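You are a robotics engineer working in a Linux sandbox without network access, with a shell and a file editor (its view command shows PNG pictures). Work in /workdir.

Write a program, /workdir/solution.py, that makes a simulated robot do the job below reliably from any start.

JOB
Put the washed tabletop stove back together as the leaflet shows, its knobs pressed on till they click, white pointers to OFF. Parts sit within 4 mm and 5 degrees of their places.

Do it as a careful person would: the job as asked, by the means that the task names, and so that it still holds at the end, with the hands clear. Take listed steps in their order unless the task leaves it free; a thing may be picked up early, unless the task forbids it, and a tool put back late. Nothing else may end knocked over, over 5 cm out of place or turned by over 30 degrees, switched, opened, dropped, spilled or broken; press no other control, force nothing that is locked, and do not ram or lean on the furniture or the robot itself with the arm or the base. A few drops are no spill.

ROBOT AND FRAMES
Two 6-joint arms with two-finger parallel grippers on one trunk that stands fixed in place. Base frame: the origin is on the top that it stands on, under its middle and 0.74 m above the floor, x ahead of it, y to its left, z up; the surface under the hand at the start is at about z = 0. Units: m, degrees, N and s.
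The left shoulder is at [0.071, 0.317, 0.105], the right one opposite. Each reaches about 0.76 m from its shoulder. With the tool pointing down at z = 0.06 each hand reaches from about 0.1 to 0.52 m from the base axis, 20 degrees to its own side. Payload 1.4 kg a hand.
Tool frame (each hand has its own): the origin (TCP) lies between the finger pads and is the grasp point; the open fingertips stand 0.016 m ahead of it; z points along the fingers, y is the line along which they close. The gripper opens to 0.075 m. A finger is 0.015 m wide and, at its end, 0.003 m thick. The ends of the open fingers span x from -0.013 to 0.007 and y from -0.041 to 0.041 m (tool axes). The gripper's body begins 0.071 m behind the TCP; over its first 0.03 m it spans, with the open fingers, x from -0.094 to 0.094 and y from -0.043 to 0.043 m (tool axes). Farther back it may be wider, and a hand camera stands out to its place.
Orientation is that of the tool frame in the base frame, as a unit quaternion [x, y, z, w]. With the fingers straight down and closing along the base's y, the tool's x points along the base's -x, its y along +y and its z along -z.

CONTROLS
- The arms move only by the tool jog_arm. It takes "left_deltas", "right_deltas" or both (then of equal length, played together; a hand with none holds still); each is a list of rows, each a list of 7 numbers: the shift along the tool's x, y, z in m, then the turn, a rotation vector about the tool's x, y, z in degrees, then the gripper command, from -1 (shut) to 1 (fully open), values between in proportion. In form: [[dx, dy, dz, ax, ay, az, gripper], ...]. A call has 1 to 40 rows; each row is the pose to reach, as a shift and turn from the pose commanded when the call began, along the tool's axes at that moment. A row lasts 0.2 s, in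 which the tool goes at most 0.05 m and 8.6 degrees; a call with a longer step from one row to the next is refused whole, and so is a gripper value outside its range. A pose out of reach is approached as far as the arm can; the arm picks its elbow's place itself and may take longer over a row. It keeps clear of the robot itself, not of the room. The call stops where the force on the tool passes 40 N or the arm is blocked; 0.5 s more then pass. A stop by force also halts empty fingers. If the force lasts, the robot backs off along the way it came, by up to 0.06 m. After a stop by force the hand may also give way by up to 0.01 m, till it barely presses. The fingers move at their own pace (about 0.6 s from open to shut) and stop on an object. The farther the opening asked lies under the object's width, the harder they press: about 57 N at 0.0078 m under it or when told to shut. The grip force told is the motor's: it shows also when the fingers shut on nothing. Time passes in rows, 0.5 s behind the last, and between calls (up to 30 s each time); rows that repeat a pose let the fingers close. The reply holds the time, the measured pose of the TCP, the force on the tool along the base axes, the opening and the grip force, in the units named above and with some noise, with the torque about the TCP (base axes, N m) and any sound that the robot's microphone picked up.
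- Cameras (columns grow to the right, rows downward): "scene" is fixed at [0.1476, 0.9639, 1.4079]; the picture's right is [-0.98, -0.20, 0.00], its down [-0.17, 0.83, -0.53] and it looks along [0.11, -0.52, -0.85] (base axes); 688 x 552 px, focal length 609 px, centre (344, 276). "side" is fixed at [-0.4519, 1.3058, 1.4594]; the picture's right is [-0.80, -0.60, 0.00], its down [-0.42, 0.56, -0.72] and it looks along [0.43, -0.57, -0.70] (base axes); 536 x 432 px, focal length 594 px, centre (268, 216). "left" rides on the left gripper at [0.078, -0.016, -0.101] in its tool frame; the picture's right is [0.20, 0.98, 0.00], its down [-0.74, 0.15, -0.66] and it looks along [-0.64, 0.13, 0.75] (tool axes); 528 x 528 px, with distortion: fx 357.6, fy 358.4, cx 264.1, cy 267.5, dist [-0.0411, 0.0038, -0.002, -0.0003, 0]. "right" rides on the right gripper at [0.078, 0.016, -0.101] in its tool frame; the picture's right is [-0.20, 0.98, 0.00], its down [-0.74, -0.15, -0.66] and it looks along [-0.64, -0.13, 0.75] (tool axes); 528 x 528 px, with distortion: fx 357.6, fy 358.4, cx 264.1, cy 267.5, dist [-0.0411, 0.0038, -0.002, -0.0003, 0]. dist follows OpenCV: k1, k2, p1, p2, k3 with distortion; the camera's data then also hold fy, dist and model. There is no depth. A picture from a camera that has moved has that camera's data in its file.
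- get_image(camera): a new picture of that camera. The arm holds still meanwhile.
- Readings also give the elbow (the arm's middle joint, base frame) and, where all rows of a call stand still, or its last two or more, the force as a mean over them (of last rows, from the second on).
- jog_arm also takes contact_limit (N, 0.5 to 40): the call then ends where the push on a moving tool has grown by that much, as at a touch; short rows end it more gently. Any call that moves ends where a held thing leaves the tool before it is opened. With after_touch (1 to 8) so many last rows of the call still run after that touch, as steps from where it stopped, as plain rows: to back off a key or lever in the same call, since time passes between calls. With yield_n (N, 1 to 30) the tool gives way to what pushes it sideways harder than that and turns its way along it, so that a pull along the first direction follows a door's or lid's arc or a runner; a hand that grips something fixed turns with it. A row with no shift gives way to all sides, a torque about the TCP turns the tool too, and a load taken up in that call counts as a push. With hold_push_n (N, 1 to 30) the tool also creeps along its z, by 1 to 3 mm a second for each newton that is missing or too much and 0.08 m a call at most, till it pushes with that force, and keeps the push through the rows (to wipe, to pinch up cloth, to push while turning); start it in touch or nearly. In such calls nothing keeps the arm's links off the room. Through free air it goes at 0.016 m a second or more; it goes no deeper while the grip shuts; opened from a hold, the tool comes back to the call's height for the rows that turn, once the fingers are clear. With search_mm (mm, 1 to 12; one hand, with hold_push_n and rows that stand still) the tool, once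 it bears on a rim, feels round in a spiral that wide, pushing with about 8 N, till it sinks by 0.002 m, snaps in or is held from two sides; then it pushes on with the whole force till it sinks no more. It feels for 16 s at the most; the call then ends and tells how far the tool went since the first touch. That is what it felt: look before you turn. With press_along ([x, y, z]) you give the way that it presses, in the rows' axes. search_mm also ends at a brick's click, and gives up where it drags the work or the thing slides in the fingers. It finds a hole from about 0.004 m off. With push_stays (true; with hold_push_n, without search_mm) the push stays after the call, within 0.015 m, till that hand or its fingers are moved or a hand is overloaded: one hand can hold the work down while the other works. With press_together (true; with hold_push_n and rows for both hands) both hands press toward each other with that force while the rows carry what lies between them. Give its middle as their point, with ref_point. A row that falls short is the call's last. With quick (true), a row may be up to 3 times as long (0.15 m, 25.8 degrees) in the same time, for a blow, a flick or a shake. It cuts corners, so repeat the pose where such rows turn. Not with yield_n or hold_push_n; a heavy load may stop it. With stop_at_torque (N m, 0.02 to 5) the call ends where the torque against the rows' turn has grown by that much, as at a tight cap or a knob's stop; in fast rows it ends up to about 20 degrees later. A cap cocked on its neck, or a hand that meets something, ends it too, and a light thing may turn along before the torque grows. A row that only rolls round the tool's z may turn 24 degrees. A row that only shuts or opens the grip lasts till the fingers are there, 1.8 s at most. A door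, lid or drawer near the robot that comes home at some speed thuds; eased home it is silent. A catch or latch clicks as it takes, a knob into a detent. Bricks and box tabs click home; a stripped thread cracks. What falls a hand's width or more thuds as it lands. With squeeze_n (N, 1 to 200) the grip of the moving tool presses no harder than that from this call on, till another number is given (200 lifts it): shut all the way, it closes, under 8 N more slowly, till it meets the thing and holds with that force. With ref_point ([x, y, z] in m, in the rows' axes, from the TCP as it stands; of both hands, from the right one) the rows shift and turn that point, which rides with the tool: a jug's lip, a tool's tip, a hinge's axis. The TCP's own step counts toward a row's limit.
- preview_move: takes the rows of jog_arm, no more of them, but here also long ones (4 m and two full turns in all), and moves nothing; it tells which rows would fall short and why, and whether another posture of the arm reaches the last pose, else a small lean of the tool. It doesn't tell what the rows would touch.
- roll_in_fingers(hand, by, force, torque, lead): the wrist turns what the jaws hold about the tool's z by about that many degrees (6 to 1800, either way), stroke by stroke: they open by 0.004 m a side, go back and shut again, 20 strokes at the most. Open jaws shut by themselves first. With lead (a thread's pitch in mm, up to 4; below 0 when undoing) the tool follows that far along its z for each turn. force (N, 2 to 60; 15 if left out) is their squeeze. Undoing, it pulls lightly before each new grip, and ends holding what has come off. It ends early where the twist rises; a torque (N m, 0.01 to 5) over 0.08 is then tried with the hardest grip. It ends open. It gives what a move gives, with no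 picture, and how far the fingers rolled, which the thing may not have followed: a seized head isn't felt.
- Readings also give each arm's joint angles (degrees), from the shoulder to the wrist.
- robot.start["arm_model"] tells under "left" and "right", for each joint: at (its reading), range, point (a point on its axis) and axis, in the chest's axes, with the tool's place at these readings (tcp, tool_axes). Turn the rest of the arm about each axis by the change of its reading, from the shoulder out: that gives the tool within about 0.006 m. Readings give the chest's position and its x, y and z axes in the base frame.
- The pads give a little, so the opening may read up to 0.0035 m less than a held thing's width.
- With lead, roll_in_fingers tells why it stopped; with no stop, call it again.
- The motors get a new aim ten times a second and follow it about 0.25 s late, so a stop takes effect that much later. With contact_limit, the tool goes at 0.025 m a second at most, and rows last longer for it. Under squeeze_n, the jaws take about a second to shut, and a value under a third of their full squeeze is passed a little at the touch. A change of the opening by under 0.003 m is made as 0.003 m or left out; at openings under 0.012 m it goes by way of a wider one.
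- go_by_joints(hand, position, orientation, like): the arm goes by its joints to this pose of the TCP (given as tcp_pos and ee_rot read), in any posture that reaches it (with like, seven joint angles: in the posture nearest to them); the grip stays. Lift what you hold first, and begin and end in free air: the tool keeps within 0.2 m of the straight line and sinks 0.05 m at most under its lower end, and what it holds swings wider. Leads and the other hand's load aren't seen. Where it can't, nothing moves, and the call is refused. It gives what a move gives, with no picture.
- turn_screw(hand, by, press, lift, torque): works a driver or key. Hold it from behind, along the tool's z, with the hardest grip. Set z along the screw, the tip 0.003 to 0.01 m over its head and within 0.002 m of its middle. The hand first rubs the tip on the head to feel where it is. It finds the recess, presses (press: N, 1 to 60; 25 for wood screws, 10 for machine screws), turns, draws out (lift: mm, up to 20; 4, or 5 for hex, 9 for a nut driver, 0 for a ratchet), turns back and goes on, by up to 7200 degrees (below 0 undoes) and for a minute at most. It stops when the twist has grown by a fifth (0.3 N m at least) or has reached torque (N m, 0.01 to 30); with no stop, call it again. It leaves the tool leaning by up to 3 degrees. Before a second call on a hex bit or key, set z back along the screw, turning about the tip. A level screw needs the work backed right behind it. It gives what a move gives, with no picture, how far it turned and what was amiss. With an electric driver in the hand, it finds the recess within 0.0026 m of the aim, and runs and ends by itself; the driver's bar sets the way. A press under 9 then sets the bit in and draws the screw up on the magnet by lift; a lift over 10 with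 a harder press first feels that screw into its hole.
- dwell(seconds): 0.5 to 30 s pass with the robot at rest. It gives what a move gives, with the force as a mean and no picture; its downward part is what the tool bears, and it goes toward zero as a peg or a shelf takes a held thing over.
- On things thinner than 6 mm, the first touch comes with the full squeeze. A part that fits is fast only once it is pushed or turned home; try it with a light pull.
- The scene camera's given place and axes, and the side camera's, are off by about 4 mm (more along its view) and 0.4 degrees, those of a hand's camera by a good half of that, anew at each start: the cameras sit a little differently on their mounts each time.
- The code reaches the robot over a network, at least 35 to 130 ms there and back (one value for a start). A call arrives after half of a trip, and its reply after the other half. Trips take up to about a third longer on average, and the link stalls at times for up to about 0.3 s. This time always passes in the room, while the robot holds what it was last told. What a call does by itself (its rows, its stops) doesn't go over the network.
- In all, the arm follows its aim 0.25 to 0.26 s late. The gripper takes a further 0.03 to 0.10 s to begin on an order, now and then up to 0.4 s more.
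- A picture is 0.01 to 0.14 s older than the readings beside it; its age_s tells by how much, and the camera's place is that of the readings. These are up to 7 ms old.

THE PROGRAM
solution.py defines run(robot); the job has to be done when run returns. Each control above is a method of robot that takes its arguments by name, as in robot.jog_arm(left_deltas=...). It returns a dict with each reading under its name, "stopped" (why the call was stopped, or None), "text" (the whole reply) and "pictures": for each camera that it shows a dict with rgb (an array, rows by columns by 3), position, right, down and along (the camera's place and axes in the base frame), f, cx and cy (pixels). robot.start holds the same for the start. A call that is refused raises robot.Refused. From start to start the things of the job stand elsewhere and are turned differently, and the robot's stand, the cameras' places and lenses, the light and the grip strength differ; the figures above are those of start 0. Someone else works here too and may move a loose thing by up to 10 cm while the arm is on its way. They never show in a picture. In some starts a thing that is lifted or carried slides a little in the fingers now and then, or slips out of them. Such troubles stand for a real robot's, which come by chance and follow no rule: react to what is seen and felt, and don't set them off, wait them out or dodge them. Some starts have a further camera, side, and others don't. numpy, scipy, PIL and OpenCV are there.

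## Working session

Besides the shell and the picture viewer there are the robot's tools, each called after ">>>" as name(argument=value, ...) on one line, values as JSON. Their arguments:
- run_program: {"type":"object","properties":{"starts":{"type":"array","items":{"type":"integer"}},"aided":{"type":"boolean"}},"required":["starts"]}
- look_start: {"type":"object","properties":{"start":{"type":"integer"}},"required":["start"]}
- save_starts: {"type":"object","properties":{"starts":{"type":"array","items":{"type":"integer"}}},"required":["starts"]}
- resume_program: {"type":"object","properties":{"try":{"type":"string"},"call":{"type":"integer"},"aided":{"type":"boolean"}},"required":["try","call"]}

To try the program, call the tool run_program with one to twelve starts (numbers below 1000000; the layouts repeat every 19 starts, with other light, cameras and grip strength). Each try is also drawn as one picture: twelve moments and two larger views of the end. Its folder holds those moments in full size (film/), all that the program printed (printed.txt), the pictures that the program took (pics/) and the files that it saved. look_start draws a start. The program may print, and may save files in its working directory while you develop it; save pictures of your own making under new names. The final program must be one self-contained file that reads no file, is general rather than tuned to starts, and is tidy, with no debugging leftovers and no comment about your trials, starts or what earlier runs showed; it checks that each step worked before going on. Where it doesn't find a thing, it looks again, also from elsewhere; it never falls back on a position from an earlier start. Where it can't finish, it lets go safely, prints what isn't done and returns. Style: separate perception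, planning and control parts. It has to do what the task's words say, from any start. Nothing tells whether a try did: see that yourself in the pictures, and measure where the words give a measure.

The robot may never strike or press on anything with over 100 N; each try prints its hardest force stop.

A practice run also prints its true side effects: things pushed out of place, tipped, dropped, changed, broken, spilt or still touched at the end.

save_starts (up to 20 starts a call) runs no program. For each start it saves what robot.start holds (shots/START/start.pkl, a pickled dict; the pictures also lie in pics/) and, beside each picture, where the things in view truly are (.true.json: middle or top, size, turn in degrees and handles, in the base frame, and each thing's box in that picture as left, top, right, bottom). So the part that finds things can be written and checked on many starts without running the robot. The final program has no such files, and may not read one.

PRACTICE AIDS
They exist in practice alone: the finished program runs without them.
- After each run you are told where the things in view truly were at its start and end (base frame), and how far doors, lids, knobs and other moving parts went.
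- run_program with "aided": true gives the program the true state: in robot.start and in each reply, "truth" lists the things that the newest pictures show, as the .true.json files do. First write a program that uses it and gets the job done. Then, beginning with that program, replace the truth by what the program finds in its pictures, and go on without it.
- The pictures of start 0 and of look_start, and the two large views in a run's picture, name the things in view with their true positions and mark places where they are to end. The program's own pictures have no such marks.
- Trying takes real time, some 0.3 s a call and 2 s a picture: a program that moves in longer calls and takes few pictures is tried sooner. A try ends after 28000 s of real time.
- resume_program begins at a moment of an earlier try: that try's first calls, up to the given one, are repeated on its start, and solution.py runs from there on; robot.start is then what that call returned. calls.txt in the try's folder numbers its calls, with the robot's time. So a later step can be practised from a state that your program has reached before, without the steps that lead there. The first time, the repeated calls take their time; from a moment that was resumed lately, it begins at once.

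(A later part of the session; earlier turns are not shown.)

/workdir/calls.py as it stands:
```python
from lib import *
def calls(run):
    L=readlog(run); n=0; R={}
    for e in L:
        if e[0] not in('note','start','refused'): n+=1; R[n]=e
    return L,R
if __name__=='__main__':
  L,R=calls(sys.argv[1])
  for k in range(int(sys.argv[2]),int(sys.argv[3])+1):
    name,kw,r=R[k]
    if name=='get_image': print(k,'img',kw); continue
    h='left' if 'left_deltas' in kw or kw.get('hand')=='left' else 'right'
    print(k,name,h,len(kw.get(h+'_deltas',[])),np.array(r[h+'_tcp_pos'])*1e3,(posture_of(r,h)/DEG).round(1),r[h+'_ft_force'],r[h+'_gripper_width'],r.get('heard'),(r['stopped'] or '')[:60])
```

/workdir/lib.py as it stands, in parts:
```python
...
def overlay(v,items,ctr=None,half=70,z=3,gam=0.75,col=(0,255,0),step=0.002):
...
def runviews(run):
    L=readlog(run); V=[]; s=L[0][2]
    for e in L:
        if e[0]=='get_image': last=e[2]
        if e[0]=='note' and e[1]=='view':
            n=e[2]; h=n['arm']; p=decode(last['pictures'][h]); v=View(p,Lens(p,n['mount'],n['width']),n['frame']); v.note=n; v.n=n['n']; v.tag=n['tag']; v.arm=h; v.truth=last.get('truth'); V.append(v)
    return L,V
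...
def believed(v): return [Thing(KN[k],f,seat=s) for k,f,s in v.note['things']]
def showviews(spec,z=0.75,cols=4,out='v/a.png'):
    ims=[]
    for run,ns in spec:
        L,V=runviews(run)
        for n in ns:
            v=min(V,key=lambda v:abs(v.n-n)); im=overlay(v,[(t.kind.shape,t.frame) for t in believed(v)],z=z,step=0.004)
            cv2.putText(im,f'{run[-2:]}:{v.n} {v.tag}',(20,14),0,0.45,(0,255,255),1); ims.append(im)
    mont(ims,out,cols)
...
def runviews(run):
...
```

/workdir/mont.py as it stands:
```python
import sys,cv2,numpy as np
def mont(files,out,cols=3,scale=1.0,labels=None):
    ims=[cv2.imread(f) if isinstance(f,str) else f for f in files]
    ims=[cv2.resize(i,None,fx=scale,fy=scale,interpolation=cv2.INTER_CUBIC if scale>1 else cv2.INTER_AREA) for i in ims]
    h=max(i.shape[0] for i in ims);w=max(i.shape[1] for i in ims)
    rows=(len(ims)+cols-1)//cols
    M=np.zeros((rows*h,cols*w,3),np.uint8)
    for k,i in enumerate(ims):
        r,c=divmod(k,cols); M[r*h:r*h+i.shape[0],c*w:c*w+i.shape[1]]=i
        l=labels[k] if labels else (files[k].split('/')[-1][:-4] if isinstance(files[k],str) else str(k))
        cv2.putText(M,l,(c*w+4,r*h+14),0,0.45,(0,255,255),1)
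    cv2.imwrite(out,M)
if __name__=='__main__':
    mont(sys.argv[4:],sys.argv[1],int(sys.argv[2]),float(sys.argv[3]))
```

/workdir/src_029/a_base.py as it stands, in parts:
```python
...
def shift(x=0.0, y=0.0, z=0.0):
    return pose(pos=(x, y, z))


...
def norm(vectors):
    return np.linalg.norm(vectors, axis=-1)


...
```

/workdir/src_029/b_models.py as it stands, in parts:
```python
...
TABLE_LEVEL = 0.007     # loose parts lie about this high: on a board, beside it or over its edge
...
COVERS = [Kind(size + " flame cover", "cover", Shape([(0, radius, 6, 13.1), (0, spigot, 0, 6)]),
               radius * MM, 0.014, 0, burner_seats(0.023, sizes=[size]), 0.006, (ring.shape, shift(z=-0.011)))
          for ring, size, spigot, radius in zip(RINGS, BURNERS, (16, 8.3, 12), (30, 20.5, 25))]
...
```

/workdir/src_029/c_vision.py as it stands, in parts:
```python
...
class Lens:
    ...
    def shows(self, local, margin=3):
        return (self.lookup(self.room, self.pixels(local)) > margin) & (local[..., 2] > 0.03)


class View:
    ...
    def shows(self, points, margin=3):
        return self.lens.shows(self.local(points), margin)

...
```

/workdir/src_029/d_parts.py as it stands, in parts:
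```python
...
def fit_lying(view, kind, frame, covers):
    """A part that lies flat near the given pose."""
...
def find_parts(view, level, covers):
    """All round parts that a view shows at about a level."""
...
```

View /workdir/v/a.png

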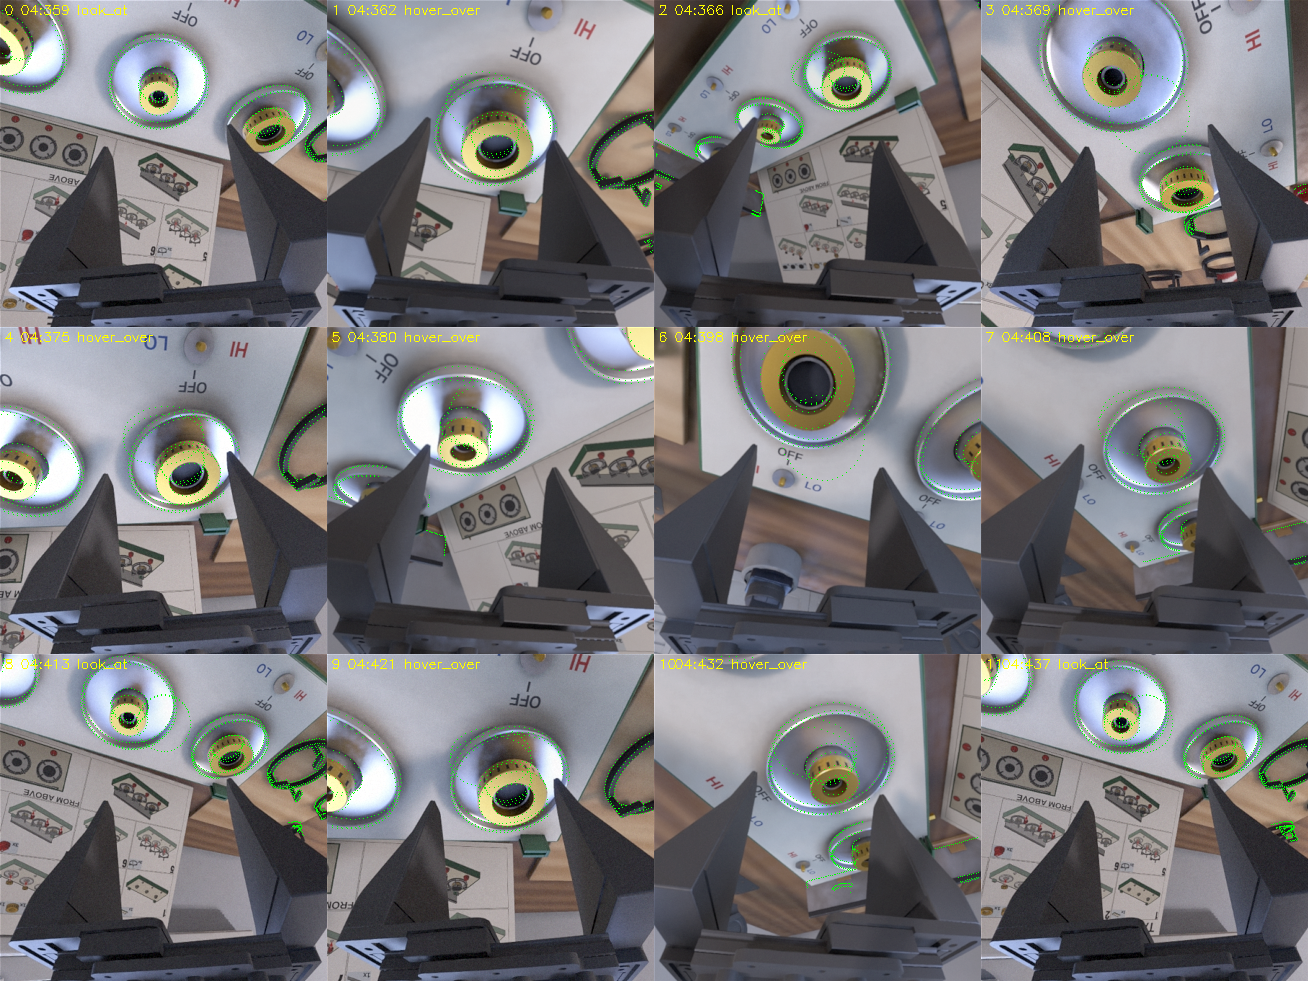

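```bash
cd /workdir; sed -n 1,268p src/d_parts.py; sed -n 172,243p src/b_models.py
```

```text
# ----------------------------------------------------------------------
# The loose parts
# ----------------------------------------------------------------------
# How a family looks from above: its hues, and the radii in mm that it fills and leaves free.
LOOKS = {"bowl": (("cool", "light"), [(25, 48)], [(0, 16), (59, 67)]),
         "ring": (("brass",), [(0, 22)], [(36, 44)]),
         "cover": (("cool", "dark"), [(0, 17)], [(35, 43)]),
         "support": (("cool", "dark"), [(54, 61)], [(41, 48), (68, 75)]),
         "knob": (("red",), [(0, 14)], [(26, 34)])}
# Shiny side walls mirror the wood, so of these parts only the top keeps its hue.
TOPS = {kind: Shape([(0, kind.radius / MM, top - 0.5, top)])
        for kind, top in [(BOWL, 14)] + [(cover, 13.1) for cover in COVERS]}
GAPS = {KNOB: Shape(boxes=[POINTER]), BOWL: Shape([(0, 21.3, 2.5, 3)])}
MOST_OBLIQUE = {"bowl": 76, "ring": 85, "cover": 62, "support": 72, "knob": 80}
LEAST_SCORE = {"bowl": 0.52, "ring": 0.6, "cover": 0.6, "support": 0.52, "knob": 0.6}
STRIPE = np.array([[x, 0, 25.2] for x in (3, 5.5, 8, 10.5, 13)]) * MM
PRONGS = np.vstack([[[r, 0, z] for r, z in ((38, 40), (44, 40), (50, 40), (56, 40), (60, 40), (60, 30), (60, 22))]
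                    @ rot_z(yaw * DEG).T for yaw in (45, 135, 225, 315)]) * MM


def hues(view):
    """Maps of how brass, red, cool (unlike wood), dark and light each pixel is."""
    if view.hues is None:
        logs = np.log(cv2.GaussianBlur(view.rgb, (0, 0), 0.8) + 6)
        u, v = logs[..., 0] - logs[..., 1], logs[..., 1] - logs[..., 2]
        view.hues = {"brass": np.clip((v - 0.6 * u - 0.17) / 0.16, 0, 1),
                     "red": np.clip((u - 0.7 * v - 0.27) / 0.3, 0, 1),
                     "cool": np.clip(0.5 - u - v, 0, 0.8) * 2, "dark": -logs.mean(2) * 0.7}
        view.hues["light"] = -view.hues["dark"]
        red = view.hues["red"]
        holes = cv2.morphologyEx(red, cv2.MORPH_CLOSE, np.ones((13, 13))) - red
        view.hues["stripe"] = cv2.GaussianBlur(holes * np.exp(logs[..., 1]) / 100, (0, 0), 2.5)
    return view.hues


def hue_at(view, hue, points):
    return view.lens.lookup(hues(view)[hue], view.project(points))


def plan_view(view, height, cell):
    """A grid of points at a height round the camera, and which of them the view shows steeply enough."""
    x, y = np.meshgrid(*(np.arange(-0.48, 0.48, cell) + middle for middle in view.eye[:2]), indexing="ij")
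    points = np.stack([x, y, 0 * x + height], -1)
    valid = view.shows(points, 1) & (-unit(points - view.eye)[..., 2] > np.cos(68 * DEG))
    return points, valid.astype(np.float32)


def peaks_of(score, points, least):
    peaks = (score > least) & (score == cv2.dilate(score, np.ones((11, 11))))
    return points[peaks][np.argsort(-score[peaks])]


def seeds(view, family, level, covers):
    """Places on a level where the picture has a patch of the family's hue and size."""
    cell = 0.003
    names, filled, free = LOOKS[family]
    points, valid = plan_view(view, level + 0.009, cell)
    pixels = view.project(points)
    radius = np.hypot(*np.mgrid[-25:26, -25:26]) * cell / MM
    kernels = [sum((a <= radius) & (radius <= b) for a, b in zones).astype(np.float32) for zones in (filled, free)]
    shares = [cv2.filter2D(valid, -1, kernel / kernel.sum()) for kernel in kernels]
    score = 0
    for name in names:
        patch = view.sample(hues(view)[name], pixels) * valid
        inside, outside = (cv2.filter2D(patch, -1, kernel / kernel.sum()) / np.maximum(share, 0.1)
                           for kernel, share in zip(kernels, shares))
        score = np.maximum(score, (inside - outside) * (shares[0] > 0.55) * (shares[1] > 0.35))
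    places = peaks_of(score, points, 0.25)
    return places[view.unhidden(places, covers)][:10] - 0.009 * UP


def rim_seeds(view, kind, level):
    """Places on a level where the picture has a round edge of a part's size, whatever its hue."""
    cell, rim = 0.002, kind.shape.tubes[:, 1].max()
    points, valid = plan_view(view, level + 0.012, cell)
    along, across = np.gradient(view.sample(view.rgb, view.project(points)).mean(2))
    slope = along + 1j * across
    field = slope ** 2 / (abs(slope) ** 2 + 16) * valid
    u, v = np.mgrid[-36:37, -36:37] * cell
    kernel = np.exp(2j * np.arctan2(v, u)) * (abs(np.hypot(u, v) - rim) < 0.002 + 0.05 * rim)
    score = sum(cv2.filter2D(part(field), -1, part(kernel) / abs(kernel).sum()) for part in (np.real, np.imag))
    return peaks_of(score, points, 0.08)[:8] - 0.012 * UP


def edge_step(view, kind, frame):
    return max(0.002, min(kind.radius / 16, 0.0035), norm(frame[:3, 3] - view.eye) / 110)


def match_outline(view, kind, frame, width, covers):
    """Measurement rows for the places near a part's outline where its hue ends."""
    step = edge_step(view, kind, frame)
    points, outwards = visible_edges(view, TOPS.get(kind, kind.shape), frame, 1.3 * step, covers, True)
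    if kind in GAPS:
        inner, away = visible_edges(view, GAPS[kind], frame, 0.6 * step, covers, True)
        points, outwards = np.vstack([points, inner]), np.vstack([outwards, -away])
    if not len(points):
        return np.zeros((0, 8))
    drop = 0
    for name in LOOKS[kind.family][0]:
        values, steps = profiles(view, points, outwards, np.ceil(2 * width) + 3, hues(view)[name])
        drop = drop + np.maximum(values[:, :-4] - values[:, 4:], 0)
    offsets, heights = best_peak(drop + 1e-4, steps[2:-2], width)
    return np.c_[points, view.slopes(points, outwards), offsets, np.clip((heights - 0.04) / 0.12, 0, 1)]


def match_part(view, kind, frame, width, covers):
    return match_edges(view, *visible_edges(view, kind.shape, frame, edge_step(view, kind, frame), covers), width)


def fit(match, view, kind, frame, spread, widths, covers=(), start=None):
    """A part's pose that fits the picture, within a spread of the given pose."""
    return adjust(lambda trial, width: match(view, kind, trial, width, covers),
                  frame, frame @ shift(z=kind.height / 2), spread, widths, start)[0]


def confirmed(found, slack):
    """The share of the measured edges that lie where they should."""
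    return (found[:, 7] * np.exp(-0.5 * (found[:, 6] / slack) ** 2)).sum() / (len(found) + 3)


def agreement(match, view, kind, frame, covers=(), slack=0.9):
    return confirmed(match(view, kind, frame, slack, covers), slack)


def share_in_view(view, kind, frame, covers=()):
    points = apply(frame, outline(kind))
    return (view.shows(points) & view.unhidden(points, covers)).mean()


def has_hue(view, kind, frame):
    points = apply(frame, kind.face)
    points = points[view.shows(points, 1)]
    if not len(points):
        return False
    brass, red, cool = (hue_at(view, name, points).mean() for name in ("brass", "red", "cool"))
    if kind.family in ("ring", "knob"):
        return (brass if kind.family == "ring" else red) > 0.6
    around = hue_at(view, "cool", apply(frame, kind.face * [1.8, 1.8, 1])).mean()
    return brass < 0.3 and red < 0.3 and cool > max(0.45, around - 0.25 if kind.family == "cover" else 0)


def best_turn(view, kind, frame):
    """The pose turned about its axis to where a support's prongs or a knob's stripe are seen."""
    if not kind.turns:
        return frame
    trials = frame @ pose(rot_z(np.linspace(0, 2 * np.pi / kind.turns, 36, False)))
    if kind is KNOB:
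        return trials[hue_at(view, "stripe", apply(trials, STRIPE)).sum(1).argmax()]
    points = apply(trials, PRONGS)
    likeness = hue_at(view, "dark", points) - hues(view)["dark"].min() + hue_at(view, "cool", points)
    seen = view.shows(points, 0)
    return trials[np.where(seen, likeness, np.median(likeness)).sum(1).argmax()]


def upright(frame, level):
    return pose(rot_z(yaw_of(frame)), (frame[0, 3], frame[1, 3], level))


def slide_to(view, kind, frame, level):
    """The pose moved along the line of sight until its underside is on a level."""
    ray = apply(frame, UP * kind.height / 2) - view.eye
    return shift(*(ray * (level - frame[2, 3]) / ray[2])) @ frame


def rated(view, kind, frame, covers):
    """A part at a pose, with how well edges, outline and hue bear it out."""
    edges = agreement(match_part, view, kind, frame, covers)
    border = agreement(match_outline, view, kind, frame, covers, 1.5)
    return Thing(kind, frame, np.sqrt(edges * border) * has_hue(view, kind, frame), norm(frame[:3, 3] - view.eye))


def fit_lying(view, kind, frame, covers):
    """A part that lies flat near the given pose."""
    spread = [0.01, 0.01, 0.005, DEG / 2, DEG / 2, 0.3]
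    trial = fit(match_outline, view, kind, best_turn(view, kind, frame), spread, (7, 4), covers)
    trial = best_turn(view, kind, shift(z=frame[2, 3] - trial[2, 3]) @ trial)
    rough = fit(match_outline, view, kind, trial, spread, (4, 2), covers)
    if agreement(match_outline, view, kind, rough, covers, 2.5) < 0.35:
        return Thing(kind, rough)
    starts = [rough] + [slide_to(view, kind, rough, frame[2, 3] + dz) for dz in (0.003, -0.007)
                        if kind in (KNOB, BOWL) and abs(rough[2, 3] - frame[2, 3] - dz) > 0.003]
    fits = [fit(match_part, view, kind, start, spread, (2, 1.2, 1, 1), covers) for start in starts]
    return max((rated(view, kind, trial, covers) for trial in fits), key=lambda thing: thing.score)


def leaning(kind, frame, heading, lean):
    """A pose tilted about the part's middle towards a compass direction."""
    middle = shift(z=kind.height / 2)
    return frame @ middle @ pose(rot_z(heading) @ rot_y(lean) @ rot_z(-heading)) @ inv(middle)


def fit_leaning(view, kind, frame, covers):
    """A part that lies tilted over an edge, near the given pose."""
    lean = min(0.45, 0.01 / kind.radius)
    spread = [0.008, 0.008, 0.004, lean / 2, lean / 2, 0.3]
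    trials = []
    for heading in np.arange(0, 360, 60 if kind is KNOB else 120) * DEG:
        trial = leaning(kind, frame, heading, lean)
        for widths in ((5, 3), (3, 2)):
            trial = fit(match_outline, view, kind, best_turn(view, kind, trial), spread, widths, covers)
        trials.append(rated(view, kind, fit(match_part, view, kind, trial, spread, (2.5, 1.5, 1), covers), covers))
    return max(trials, key=lambda thing: thing.score)


def well_seen(view, thing, covers):
    family = thing.kind.family
    facing = unit(view.eye - thing.middle) @ thing.frame[:3, 2] > np.cos(MOST_OBLIQUE[family] * DEG)
    return (facing and thing.score > LEAST_SCORE[family]
            and share_in_view(view, thing.kind, thing.frame, covers) > 0.6)


def identify(view, family, place, covers):
    """The part of a family that best explains the picture at a place, or None."""
    kinds, level = [kind for kind in KINDS if kind.family == family], place[2]
    flat = [fit_lying(view, kind, shift(*place), covers) for kind in kinds]
    best = max(flat, key=lambda thing: thing.score - 3 * abs(thing.frame[2, 3] - level))
    if 0.15 < best.score < 0.78 and family != "cover":
        for thing in sorted(flat, key=lambda thing: -thing.score)[:2]:
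            start = upright(slide_to(view, thing.kind, thing.frame, level), level)
            tilted = fit_leaning(view, thing.kind, start, covers)
            steepest = min(0.75, 0.016 / thing.kind.radius)
            if tilted.score > best.score + 0.04 and 5 * DEG < tilt_of(tilted.frame) < steepest:
                best = tilted
    on_level = abs(best.frame[2, 3] - level) < 0.006 + 0.05 * norm(view.eye - place)
    return best if on_level and well_seen(view, best, covers) else None


def track(view, kind, frame, spread, covers, doubt):
    """A part near an expected pose, up to doubt pixels away; its score is the share of edges found."""
    widths = [width for width in (12, 8, 5, 3) if width <= doubt] + [2, 1.2, 1, 1]
    level = np.minimum(spread, [np.inf] * 3 + [0.01] * 2 + [np.inf])
    starts = [(frame, widths), (fit(match_part, view, kind, frame, level, widths[-6:-2], covers), widths[-3:]),
              (fit(match_outline, view, kind, frame, spread, widths[:-2], covers), widths[-4:])]
    fits = [fit(match_part, view, kind, frame, spread, tail, covers, start) for start, tail in starts]
    seen = [Thing(kind, trial, agreement(match_part, view, kind, trial, covers, 1.1),
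                  norm(trial[:3, 3] - view.eye)) for trial in fits]
    return max(seen, key=lambda thing: thing.score - 0.5 * tilt_of(inv(frame) @ thing.frame))


def fit_fallen(view, kind, frame, covers):
    """A part near a pose that may lie higher or lower than that, and lean on something."""
    lean = min(0.45, 0.014 / kind.radius)
    spread = [0.01] * 3 + [lean / 2] * 2 + [0.3]
    starts = [frame] + [leaning(kind, frame, heading * DEG, lean) for heading in range(0, 360, 72)]
    trials = [track(view, kind, best_turn(view, kind, start), spread, covers, 12) for start in starts]
    trials.sort(key=lambda thing: -thing.score)
    trials += [track(view, kind, best_turn(view, kind, thing.frame), spread, covers, 5) for thing in trials[:2]]
    best = max(trials, key=lambda thing: thing.score - 0.1 * tilt_of(thing.frame))
    best.score *= has_hue(view, kind, best.frame)
    return best


def track_held(view, kind, tool, hold):
    """A part in the fingers, where it may have slid along the pads or turned between them."""
    spread = [0.002] * 3 + [0.04] * 3
    seen = track(view, kind, tool @ hold, spread, [], 8)
    if seen.score < 0.55:
        tips = shift(z=0.01)
        turns = [rot_y(turn * DEG) for turn in range(-40, 41, 8)] + [rot_x(turn * DEG) for turn in (-22, -12, 12, 22)]
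        slides = [shift(z=-drop) @ tool @ tips @ pose(turn) @ inv(tips) @ hold
                  for drop in (0, 0.005, 0.01) for turn in turns]
        slides.sort(key=lambda frame: -agreement(match_part, view, kind, frame, [], 3))
        for frame in slides[:6]:
            slid = track(view, kind, frame, spread, [], 8)
            seen = slid if slid.score > seen.score + 0.05 else seen
    return seen
NEAREST_LEAFLET = pose(rot_y(20 * DEG), (0.135, 0, -PLATE_HEIGHT))      # from the stove, as long as it isn't found
# The camera pole stands between the arms' feet.
TRUNK = [(Shape([(0, 55, 0, 900)]), np.eye(4))] + [
    (Shape([(0, 40, -105, 0)], [(0, -37, 37, -100, 100, -105, -88)]), shift(*arm_base(side))) for side in (1, -1)]
FOOT = Shape(boxes=[(0, -15, 15, -85, 85, -105, -58)])     # the core of an arm's foot, from the arm's base
# The arms keep to the table round the stove: beyond it are walls and the window sill.
BOUNDS = Shape(boxes=[(0, -900, 900, -1000, -745, -100, 900), (0, -900, 900, 850, 1000, -100, 900),
                      (0, 425, 900, -900, 900, -100, 900), (0, 375, 900, -900, 900, 160, 900)])
BOARD_HEIGHT = 0.01
TABLE_LEVEL = 0.007     # loose parts lie about this high: on a board, beside it or over its edge


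def fixtures(stove, leaflet):
    """Shapes and poses of the large things that stay where they are."""
    return [(CASING, stove), (LEAFLET, stove @ leaflet), (BOUNDS, shift(*stove[:3, 3]))] + TRUNK


def fittings(stove):
    return [(shape, stove @ place) for shape, place in FITTINGS]


@dataclasses.dataclass(eq=False)
class Kind:
    """A sort of part. Its frame has the origin in the middle of its underside, z up."""
    name: str
    family: str
    shape: Shape
    radius: float
    height: float
    turns: int      # it looks the same so many times in a full turn; 0 for round parts
    seats: list     # its places in the stove's frame
    lead: float     # how far above its seat it first meets what guides it
    guide: tuple = None     # the shape that it goes onto, and that shape's pose from the seat

    @property
    def is_wide(self):
        """Whether it goes round a burner, and is too large for the free parts of the plate."""
        return self.family in ("bowl", "support")

    @property
    def face(self):
        """Points on the top of its first tube."""
        r_in, r_out, _, top = self.shape.tubes[0]
        radius = (r_in + r_out) / 2 if r_in else 0.75 * r_out
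        return rot_z(np.arange(16) * np.pi / 8) @ [radius, 0, top]


def burner_seats(z, x=BURNER_X, sizes=BURNERS):
    return [shift(x, BURNERS[size] * BURNER_PITCH, z) for size in sizes]


BOWL = Kind("drip bowl", "bowl", Shape([(21.4, 50, 0, 3), (50, 52, 3, 14)]),
            0.052, 0.014, 0, burner_seats(0), 0.012)
RINGS = [Kind(size + " flame ring", "ring", Shape([(bore, radius, 0, 17)]),
              radius * MM, 0.017, 0, burner_seats(0.012, sizes=[size]), 0.010, (POSTS[size], shift(z=-0.012)))
         for size, bore, radius in (("large", 17.5, 28.6), ("small", 10, 19.15), ("medium", 13.45, 23.6))]
COVERS = [Kind(size + " flame cover", "cover", Shape([(0, radius, 6, 13.1), (0, spigot, 0, 6)]),
               radius * MM, 0.014, 0, burner_seats(0.023, sizes=[size]), 0.006, (ring.shape, shift(z=-0.011)))
          for ring, size, spigot, radius in zip(RINGS, BURNERS, (16, 8.3, 12), (30, 20.5, 25))]
SUPPORT = Kind("pot support", "support",
               Shape([(53.5, 59.9, 0, 11.6)], [(yaw, *box) for yaw in (45, 135, 225, 315) for box in (
                   (55, 62, -2.6, 2.6, 11.6, 34.2), (34.5, 62, -2.6, 2.6, 34.2, 44.5))]),
               0.063, 0.045, 4, burner_seats(0), 0.014)
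GUARD_BOXES = [(0, -1, 1, -200, 200, 0, 67), (0, -4, 4, -200, 200, 67, 75)]
GUARD = Kind("wind guard", "guard", Shape(boxes=GUARD_BOXES), 0.2, 0.075, 2, [shift(CLIP_X)], 0.025)
TRIM = Shape(boxes=GUARD_BOXES[1:])
POINTER = (0, 1.9, 13.8, -1.7, 1.7, 25, 25.5)
KNOB = Kind("knob", "knob", Shape([(0, 16.1, 0, 8.9)], [(0, -14.6, 14.6, -5.4, 5.4, 8.9, 25), POINTER]),
            0.016, 0.026, 1, burner_seats(0.003, STEM_X), 0.0095, (STEM, shift(z=-0.003)))
HOME = 0.003    # a part that stops higher than this over its seat has caught on something
STEPS = [[BOWL], RINGS, COVERS, [SUPPORT], [GUARD], [KNOB]]
KINDS = [kind for step in STEPS for kind in step]
```

```bash
cd /workdir; cat > t.py <<'E'
from lib import *
L,V=runviews('029_start404')
print([(v.n,v.arm[0],v.tag) for v in V if 330<v.n<446])
P=np.array([0.387,-0.501,0.017]); ims=[]
prev=None
for v in V:
    lc=[t for t in believed(v) if t.kind is COVERS[0]]
    cur=[tuple((t.middle*1e3).round()) for t in lc]
    if cur!=prev and v.n<446: print(v.n,cur)
    prev=cur
    if v.n<446 and v.shows(P,0) and norm(v.eye-P)<0.42 and v.tag in('sweep','look_at'):
        im=overlay(v,[(t.kind.shape,t.frame) for t in believed(v)],ctr=P,half=60,z=1.8,step=0.005)
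        f=[t for t in find_parts(v,TABLE_LEVEL,[]) if norm(t.middle-P)<0.03]
        s=fit_lying(v,COVERS[0],shift(*P[:2],0.01),[])
        cv2.putText(im,'%d %.2f %s'%(v.n,s.score,[t.kind.name[:7] for t in f]),(20,14),0,0.45,(0,255,255),1); ims.append(im)
mont(ims[:24],'v/a.png',6)
E
python3 t.py
```

```text
[(332, 'l', 'sweep'), (334, 'l', 'sweep'), (336, 'l', 'sweep'), (338, 'l', 'sweep'), (340, 'l', 'sweep'), (342, 'l', 'sweep'), (345, 'r', 'sweep'), (347, 'r', 'sweep'), (349, 'r', 'sweep'), (351, 'r', 'sweep'), (353, 'r', 'sweep'), (356, 'l', 'look_at'), (359, 'r', 'look_at'), (362, 'l', 'hover_over'), (364, 'l', 'look_at'), (366, 'l', 'look_at'), (369, 'r', 'hover_over'), (371, 'r', 'look_at'), (373, 'r', 'look_at'), (375, 'r', 'hover_over'), (378, 'l', 'look_at'), (380, 'l', 'hover_over'), (393, 'r', 'look_at'), (395, 'r', 'look_at'), (398, 'l', 'hover_over'), (401, 'r', 'look_at'), (403, 'r', 'look_at'), (406, 'l', 'look_at'), (408, 'l', 'hover_over'), (411, 'r', 'look_at'), (413, 'r', 'look_at'), (415, 'r', 'look_at'), (417, 'r', 'look_at'), (419, 'r', 'look_at'), (421, 'r', 'hover_over'), (423, 'r', 'look_at'), (425, 'r', 'look_at'), (428, 'l', 'look_at'), (430, 'l', 'look_at'), (432, 'l', 'hover_over'), (435, 'r', 'look_at'), (437, 'r', 'look_at'), (439, 'r', 'sweep'), (441, 'r', 'sweep'), (443, 'r', 'look_at'), (445, 'r', 'hover_over')]
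6 []
362 [(np.float64(302.0), np.float64(28.0), np.float64(71.0))]
369 [(np.float64(331.0), np.float64(-60.0), np.float64(78.0))]
375 [(np.float64(296.0), np.float64(20.0), np.float64(81.0))]
380 [(np.float64(338.0), np.float64(-70.0), np.float64(72.0))]
393 [(np.float64(336.0), np.float64(-76.0), np.float64(70.0))]
398 [(np.float64(298.0), np.float64(23.0), np.float64(76.0))]
408 [(np.float64(332.0), np.float64(-60.0), np.float64(78.0))]
415 [(np.float64(325.0), np.float64(-80.0), np.float64(73.0))]
417 [(np.float64(324.0), np.float64(-83.0), np.float64(77.0))]
419 [(np.float64(321.0), np.float64(-86.0), np.float64(80.0))]
421 [(np.float64(304.0), np.float64(23.0), np.float64(73.0))]
432 [(np.float64(336.0), np.float64(-71.0), np.float64(72.0))]
439 []
443 [(np.float64(387.0), np.float64(-500.0), np.float64(17.0))]
445 [(np.float64(386.0), np.float64(-502.0), np.float64(17.0))]
```

View /workdir/v/a.png

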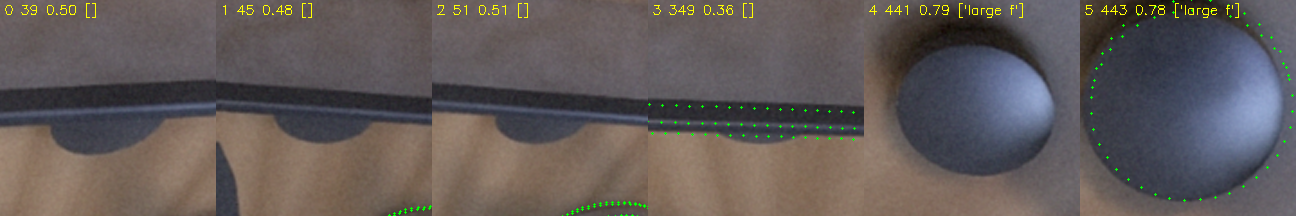

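```bash
cd /workdir; sed -n 76,179p src/e_motion.py; grep -n "def unhidden" -A14 src/c_vision.py; grep -n "class Thing" -B1 -A16 src/*.py; grep -n "def outline" -A12 src/*.py;  grep -n "class Shape" -A62 src/a_base.py src/b_models.py | cut -d- -f3-
```

```text
        points = apply(self.model.tool(q), points)
        own = own_gap(self.model.side, q, opening) + self.leeway
        if load is not None:
            joints = apply(self.model.base, chain(self.model.side, q)[1])
            own = np.minimum.reduce([own] + [
                segment_distance(points[:, -len(load):], joints[:, k], joints[:, k + 1]).min(1) - 0.04 for k in (1, 2)])
        links, link_radii = link_spheres(self.model.side, q)
        coarse = np.concatenate([points[:, ::12], links], 1)
        apart = norm(coarse[:, :, None] - self.other_arm).min((1, 2)) - 0.1
        points, radii = np.concatenate([points, links], 1), np.r_[radii, link_radii]
        return np.minimum.reduce([self.gaps(points, radii).min(1), apart, own]), (points[..., 2] - radii).min(1)

    def clearance(self, q, opening, load=None):
        gap, lowest = self.distances(q, opening, load)
        return np.minimum(gap, lowest - self.floor)

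    def route(self, start, goal, opening, load=None):
        """Postures from start to goal that keep as clear of everything as can be, or None."""
        ramp = 0.25 * np.linspace(0, 1, 33)
        ends = self.distances([start, goal], opening, load)
        wanted = [np.minimum(most, np.minimum(first + ramp, last + ramp[::-1]))
                  for most, (first, last) in zip((0.025, self.floor + 0.025), ends)]
        best = np.inf, None
        for path in detours(start, goal):
            if (joint_room(path).min() < min(0, joint_room(path[[0, -1]]).min()) - DEG
                    or path[:, 2].min() < min(start[2], goal[2], 55 * DEG) - DEG):
                continue
            gap, lowest = self.distances(path, opening, load)
            short = (max((wanted[0] - gap).max(), 0.5 * (wanted[1] - lowest).max())
                     + 10 * max((np.minimum(wanted[0], 0) - gap).max(), 0))
            detour = (abs(np.diff(path, axis=0)).sum(0) - abs(goal - start)).max()
            best = min(best, (short + 0.005 * detour, path), key=lambda option: option[0])
            if short < 0.003:
                break
        return best[1]


def detours(start, goal):
    """Paths between two postures: straight in the joints, then arched, then bent more and more at random."""
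    even = np.linspace(0, 1, 33)[:, None]
    share = even - 0.7 * np.sin(2 * np.pi * even) / (2 * np.pi)
    plateau = np.sin(np.pi / 2 * np.clip(np.minimum(share, 1 - share) / 0.3, 0, 1))

    def bent(arch, dwell, bulge=0.0):
        across = np.clip((share - dwell) / (1 - 2 * dwell), 0, 1)
        path = start + (goal - start) * across + bulge * np.sin(np.pi * across)
        rise = arch * DEG * plateau[:, 0]
        path[:, 1] -= rise
        path[:, 3] += np.clip(JOINT_HIGH[3] - 2 * DEG - path[:, 3], -90, rise)
        return path

    for arch, dwell in ((0, 0), (3, 0), (6, 0), (6, 0.2), (12, 0), (12, 0.2), (20, 0), (20, 0.25), (32, 0.25)):
        yield bent(arch, dwell)
    dice = np.random.default_rng(0)
    for size in np.linspace(0.3, 1.3, 160):
        turret, fold, swivel, roll = dice.normal(0, [15, 20, 10, 25]) * DEG * size
        yield bent(dice.uniform(0, 30) * size, dice.uniform(0.05, 0.3),
                   np.array([turret, -fold, fold, 0, swivel, roll]))


def parking(space):
    """A folded posture, turned as far away from the other arm as there is room for."""
    q = np.array([[heading * space.model.side, -8, 94, 78, 0, 0] for heading in range(75, 0, -10)]) * DEG
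    return q[np.argmax(np.minimum(space.clearance(q, FULL_OPENING), 0.04))]


def viewpoints(model, target, distances):
    """Postures from which the hand's camera has the target in the free part of its picture."""
    heading = np.arctan2(*(target - arm_base(model.side))[1::-1])
    yaw, lean, distance = (grid.ravel() for grid in np.meshgrid(
        heading + np.arange(-90, 91, 18) * DEG, np.arange(-30, 51, 8) * DEG, distances))
    rot = tool_rotation(yaw, lean)
    ray = rot @ model.mount[:3, :3] @ unit(np.array([0, -0.42, 1]))
    q, room = model.joints(pose(rot, target - ray * distance[:, None] - rot @ model.mount[:3, 3]))
    return q[room > 4 * DEG]


def overviews(model):
    """Postures that hold the camera high over the arm's whole working area."""
    heading, reach, height, lean, turn = (grid.ravel() for grid in np.meshgrid(
        np.arange(-100, 101, 12.5) * DEG, [0.16, 0.24, 0.32, 0.4, 0.48], [0.13, 0.19, 0.25],
        np.arange(-20, 41, 10) * DEG, np.array([-70, 0, 70]) * DEG))
    place = np.c_[reach * np.cos(heading), reach * np.sin(heading), height] + arm_base(model.side) * [1, 1, 0]
    q, room = model.joints(pose(tool_rotation(heading + turn, lean), place))
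    return q[room > 4 * DEG]


def coverage(model, lens, q, points, margin, farthest):
    """For each posture, which points its picture would show well enough."""
    camera = model.tool(q) @ model.mount
    rays = points - camera[:, None, :3, 3]
    steep = -unit(rays)[..., 2] > np.cos(60 * DEG)
    return lens.shows(apply(inv(camera), points), margin) & steep & (norm(rays) < farthest)


def first_clear(space, q, costs, opening, least=0.02):
    """The cheapest of the postures that keeps its distance from everything, or None."""
    order = np.argsort(costs)[:np.isfinite(costs).sum()]
    for k in range(0, len(order), 20):
        batch = order[k:k + 20]
        clear = space.clearance(q[batch], opening) > least
        if clear.any():
            return q[batch[clear.argmax()]]
    return None
83:    def unhidden(self, points, bodies):
84-        """Which points none of the bodies (shape, pose) covers."""
85-        clear = np.ones(len(points), bool)
86-        rays = points - self.eye
87-        for shape, frame in bodies:
88-            near = norm(np.cross(unit(rays), frame[:3, 3] - self.eye)) < shape.reach
89-            if near.any():
90-                first = shape.hit(apply(inv(frame), self.eye), rays[near] @ frame[:3, :3])
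91-                clear[near] &= first > 1 - 0.0015 / norm(rays[near])
92-        return clear
93-
94-
95-def visible_edges(view, shape, frame, step, others=(), outline_only=False):
96-    """World points and image normals of those edges of a shape which the view can show.
97-
src/b_models.py-251-@dataclasses.dataclass(eq=False)
src/b_models.py:252:class Thing:
src/b_models.py-253-    """A part that has been seen."""
src/b_models.py-254-    kind: Kind
src/b_models.py-255-    frame: np.ndarray
src/b_models.py-256-    score: float = 0.0
src/b_models.py-257-    range: float = 0.0      # from how far it was seen
src/b_models.py-258-    seat: int = None        # which of its kind's seats it has been put on
src/b_models.py-259-    doubtful: bool = False  # it may no longer be where it was seen
src/b_models.py-260-
src/b_models.py-261-    @property
src/b_models.py-262-    def middle(self):
src/b_models.py-263-        return apply(self.frame, UP * self.kind.height / 2)
src/b_models.py:247:def outline(kind):
src/b_models.py-248-    return kind.shape.edges(np.array([1.0, 0, 0]), min(0.012, kind.radius / 2))[0]
src/b_models.py-249-
src/b_models.py-250-
src/b_models.py-251-@dataclasses.dataclass(eq=False)
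src/b_models.py-252-class Thing:
src/b_models.py-253-    """A part that has been seen."""
src/b_models.py-254-    kind: Kind
src/b_models.py-255-    frame: np.ndarray
src/b_models.py-256-    score: float = 0.0
src/b_models.py-257-    range: float = 0.0      # from how far it was seen
src/b_models.py-258-    seat: int = None        # which of its kind's seats it has been put on
src/b_models.py-259-    doubtful: bool = False  # it may no longer be where it was seen
src/a_base.py:103:class Shape:
    """A union of upright tubes (r_in, r_out, z0, z1) and boxes (yaw, x0, x1, y0, y1, z0, z1)."""

    def __init__(self, tubes=(), boxes=()):
        self.tubes = np.array(tubes, float).reshape(-1, 4) * MM
        boxes = np.array(boxes, float).reshape(-1, 7)
        self.turns = rot_z(boxes[:, 0] * DEG)
        self.low, self.high = boxes[:, 1::2] * MM, boxes[:, 2::2] * MM
        reach = [np.hypot(r, max(abs(a), abs(b))) for _, r, a, b in self.tubes]
        self.reach = max(reach + list(norm(np.maximum(abs(self.low), abs(self.high)))))

    def distance(self, points):
        """Signed distance of the points from the surface."""
        best = np.full(points.shape[:-1], np.inf)
        radial = np.hypot(points[..., 0], points[..., 1])
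        for r_in, r_out, z0, z1 in self.tubes:
            a = np.maximum(radial - r_out, r_in - radial) if r_in else radial - r_out
            b = np.maximum(points[..., 2] - z1, z0 - points[..., 2])
            outer = np.hypot(np.maximum(a, 0), np.maximum(b, 0))
            best = np.minimum(best, outer + np.minimum(np.maximum(a, b), 0))
        for turn, low, high in zip(self.turns, self.low, self.high):
            gap = abs(points @ turn - (low + high) / 2) - (high - low) / 2
            best = np.minimum(best, norm(np.maximum(gap, 0)) + np.minimum(gap.max(-1), 0))
        return best

    def hit(self, eye, rays):
        """For rays eye + t * ray, the first t inside the shape (inf where they miss)."""
        rays = np.where(abs(rays) < 1e-9, 1e-9, rays)
        best = np.full(len(rays), np.inf)
        a = rays[:, 0] ** 2 + rays[:, 1] ** 2
        mid = -(rays[:, :2] @ eye[:2]) / a
        near = mid ** 2 - eye[:2] @ eye[:2] / a
        for r_in, r_out, z0, z1 in self.tubes:
            t0, t1 = (z0 - eye[2]) / rays[:, 2], (z1 - eye[2]) / rays[:, 2]
            outer = np.sqrt(np.maximum(near + r_out ** 2 / a, 0))
            inner = np.sqrt(np.maximum(near + r_in ** 2 / a, 0))
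            enter = np.maximum(np.minimum(t0, t1), mid - outer)
            enter = np.where(abs(enter - mid) < inner, mid + inner, enter)
            leave = np.minimum(np.maximum(t0, t1), mid + outer)
            best = np.where((enter < leave) & (leave > 0), np.minimum(best, enter), best)
        for turn, low, high in zip(self.turns, self.low, self.high):
            origin, along = eye @ turn, rays @ turn + 1e-12
            t0, t1 = (low - origin) / along, (high - origin) / along
            enter, leave = np.minimum(t0, t1).max(1), np.maximum(t0, t1).min(1)
            best = np.where((enter < leave) & (leave > 0), np.minimum(best, enter), best)
        return best

    def edges(self, eye, step, like=None):
        """Points and tangents on all edges, and on the tubes' outlines as seen from eye."""
        like = like or self
        points, tangents = [], []

        def add_line(a, b, length):
            count = max(1, int(length / step))
            points.append(a + np.outer((np.arange(count) + 0.5) / count, b - a))
            tangents.append(np.tile(unit(b - a), (count, 1)))

        for (r_in, r_out, z0, z1), size in zip(self.tubes, like.tubes):
            for radius, nominal in ((r_in, size[0]), (r_out, size[1])):
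                if nominal > 0:
                    angle = np.linspace(0, 2 * np.pi, int(2 * np.pi * nominal / step), False)
                    c, s = np.cos(angle), np.sin(angle)
                    for z in (z0, z1) if size[3] - size[2] > 2.5 * MM else (z1,):
```

```bash
cd /workdir; awk '$1>=262 && $1<=290' runs/029_start397/dev.txt | cut -c1-120; python3 calls.py 029_start397 276 281; awk '$1>=100 && $1<=125' runs/029_start402/dev.txt | cut -c1-120; for s in 389 402 404 396; do grep -h "both\|guard's" runs/029_start$s/dev.txt | cut -c1-120; done; python3 - <<'E'
from lib import *
showviews([('029_start397',[275,277]),('029_start402',[108,110])],z=0.62)
E
```

```text
265    under 0.85 [-2.7 -2.2  0.6  1.7 -1.  -0. ]
265  > large flame cover 0 right final cost 4.1 lean 30 
271    reach [-1.2 -0.4 -1.1]
273    width 0.0588
275    hold 0.94 [ 0.   0.8  1.   1.6 -1.7  0. ]
278    hold 0.91 [-1.4 -0.7  0.2 -0.1  0.1 -0. ]
278    seat [-0.9 -0.1 -0.8] [-0.3 -0.8 -0.4]
279   STOP 279 stopped in row 11 (right hand): the arm was blocked; the commanded pose is now the measured one
279 Setback: the right arm was held up: stopped in row 11 (right hand): the arm was blocked; the commanded pose is now t
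283    hold 0.89 [-0.4  0.  -0.1 -0.1 -0.  -0. ]
276 jog_arm right 40 [244.4 226.9 174.4] [72.  43.4 39.6 56.9  4.3  0.6] [3.1, 6.1, 2.6] 0.0588 None 
277 jog_arm right 2 [243.5 228.8 171.6] [72.  43.9 39.4 56.8  4.1  0.7] [-2.1, -6.6, -5.3] 0.0588 None 
278 img {'camera': 'right'}
279 jog_arm right 11 [241.3 235.7 135.8] [72.4 42.2 50.7 47.2  3.8  0.3] [-0.9, -1.5, -1.6] 0.0588 None stopped in row 11 (right hand): the arm was blocked; the com
280 jog_arm right 9 [242.4 231.3 171.9] [72.1 47.4 32.3 61.3  3.6  0.1] [-2.2, -6.4, -3.6] 0.0588 None 
281 go_by_joints right 0 [241.9 230.6 171.7] [72.2 47.6 31.9 61.7  3.7  0.2] [0.2, 2.9, 0.4] 0.0588 None 
100    under 0.58 [-0.5 -0.7 -1.6  1.3 -0.2  0. ]
100  > drip bowl 1 right stop cost 7.5 lean 40 
106    reach [-2.1 -0.5 -2. ]
108    width 0.003
110    hold 0.32 [-1.4 -1.4  3.  -2.8  1.2 -0. ]
110 Setback: the drip bowl can't be made out in the hand
113    hold 0.53 [ 1.3 -0.3  3.1  0.9 -1.8  0. ]
113    seat [-0.4  1.7 -1.5] None
122    down [ 0.1  1.  -0.8 -0.2  0.   0.1]
122    down [ 0.1  1.  -0.8 -0.2  0.   0.1]
512    both 0.57 [-0.3 -2.2  0.9  0.2  0.3  0.8] [ 4.4  2.5 -9.  49.4 47.9]
536    both 0.64 [ 0.9  1.6 -1.4  2.5 -0.3 -0.8] [ 7.9 -0.9 -3.1 13.  26.4]
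536 Setback: the guard's first end missed its clip
544    both 0.69 [-0.7  0.5 -0.5 -0.2  0.5 -0. ] [ 3.2 -1.4 -2.4 51.4 49.9]
561    both 0.64 [ 0.7  1.6  1.4  2.2 -0.8  0.2] [-0.9  1.6 -4.2 10.6 29.6]
582    both 0.58 [-0.7 -1.  -1.7 -1.7  0.1 -0. ] [ 0.9  0.4  0.1 -2.5  0.5]
631    both 0.63 [-0.9 -1.  -0.1 -0.4 -0.2 -0. ] [-3.5 -5.8 -2.5 44.6 49. ]
656    both 0.71 [ 0.1  4.1 -0.4  3.9 -0.4 -0.3] [-1.4 -1.8  0.  24.7 25.3]
656 Setback: the guard's first end missed its clip
664    both 0.74 [-0.1  0.2 -1.2 -0.2  0.3  0.2] [-2.7 -0.9  0.1 48.8 48.4]
689    both 0.71 [ 0.1  1.9 -0.   2.3 -0.3 -0.3] [-0.2 -2.  -2.1 17.2 30. ]
710    both 0.63 [-1.5  1.1 -2.8 -0.1  1.9  0.3] [-2.1 -0.5  1.6 -2.5 -3.6]
670    both 0.58 [ 2.4  1.3 -0.7  0.1 -1.4  0.1] [ 1.9  0.6  0.1 49.  46. ]
695    both 0.59 [-0.8  2.7 -0.1  3.4  0.5  0.3] [-2.4  1.1 -1.2 24.9 27.7]
695 Setback: the guard's first end missed its clip
703    both 0.62 [-0.1 -0.1 -0.6 -0.1  0.4 -0.1] [-1.5  0.5 -1.5 49.2 49. ]
727    both 0.64 [ 0.2  0.9 -0.7  1.8  0.  -0.2] [-0.1  0.6 -3.1 13.7 28.2]
749    both 0.51 [-2.2  1.6 -1.2 -0.7  1.1  0.3] [-1.9 -0.2  2.  -2.4 -2.4]
453    both 0.66 [ 1.1  1.1  0.9 -0.5 -0.1  0.3] [ 2.6  0.1 -3.2 47.8 51.8]
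476    both 0.74 [ 0.3  0.3  0.6  0.3 -0.3 -0.2] [-0.3 -2.6 -7.1 13.6 40.9]
498    both 0.68 [-0.7 -5.9 -2.9 -6.1 -0.4  0.8] [ 0.2  7.   0.4 -0.1 25.1]
498 Setback: the guard's second end missed its clip
506    both 0.71 [-0.8 -1.  -0.1 -1.   0.1 -0.3] [-1.8 -2.1 -1.1 48.8 53.3]
530    both 0.72 [ 0.7 -2.2  0.6 -0.3 -0.7 -0.1] [-0.9  1.1 -6.1  6.4 38.6]
553    both 0.6 [ 0.1  0.7 -2.2 -0.6  0.2  0.8] [-0.9  2.8  1.3 -0.4 -2. ]
```

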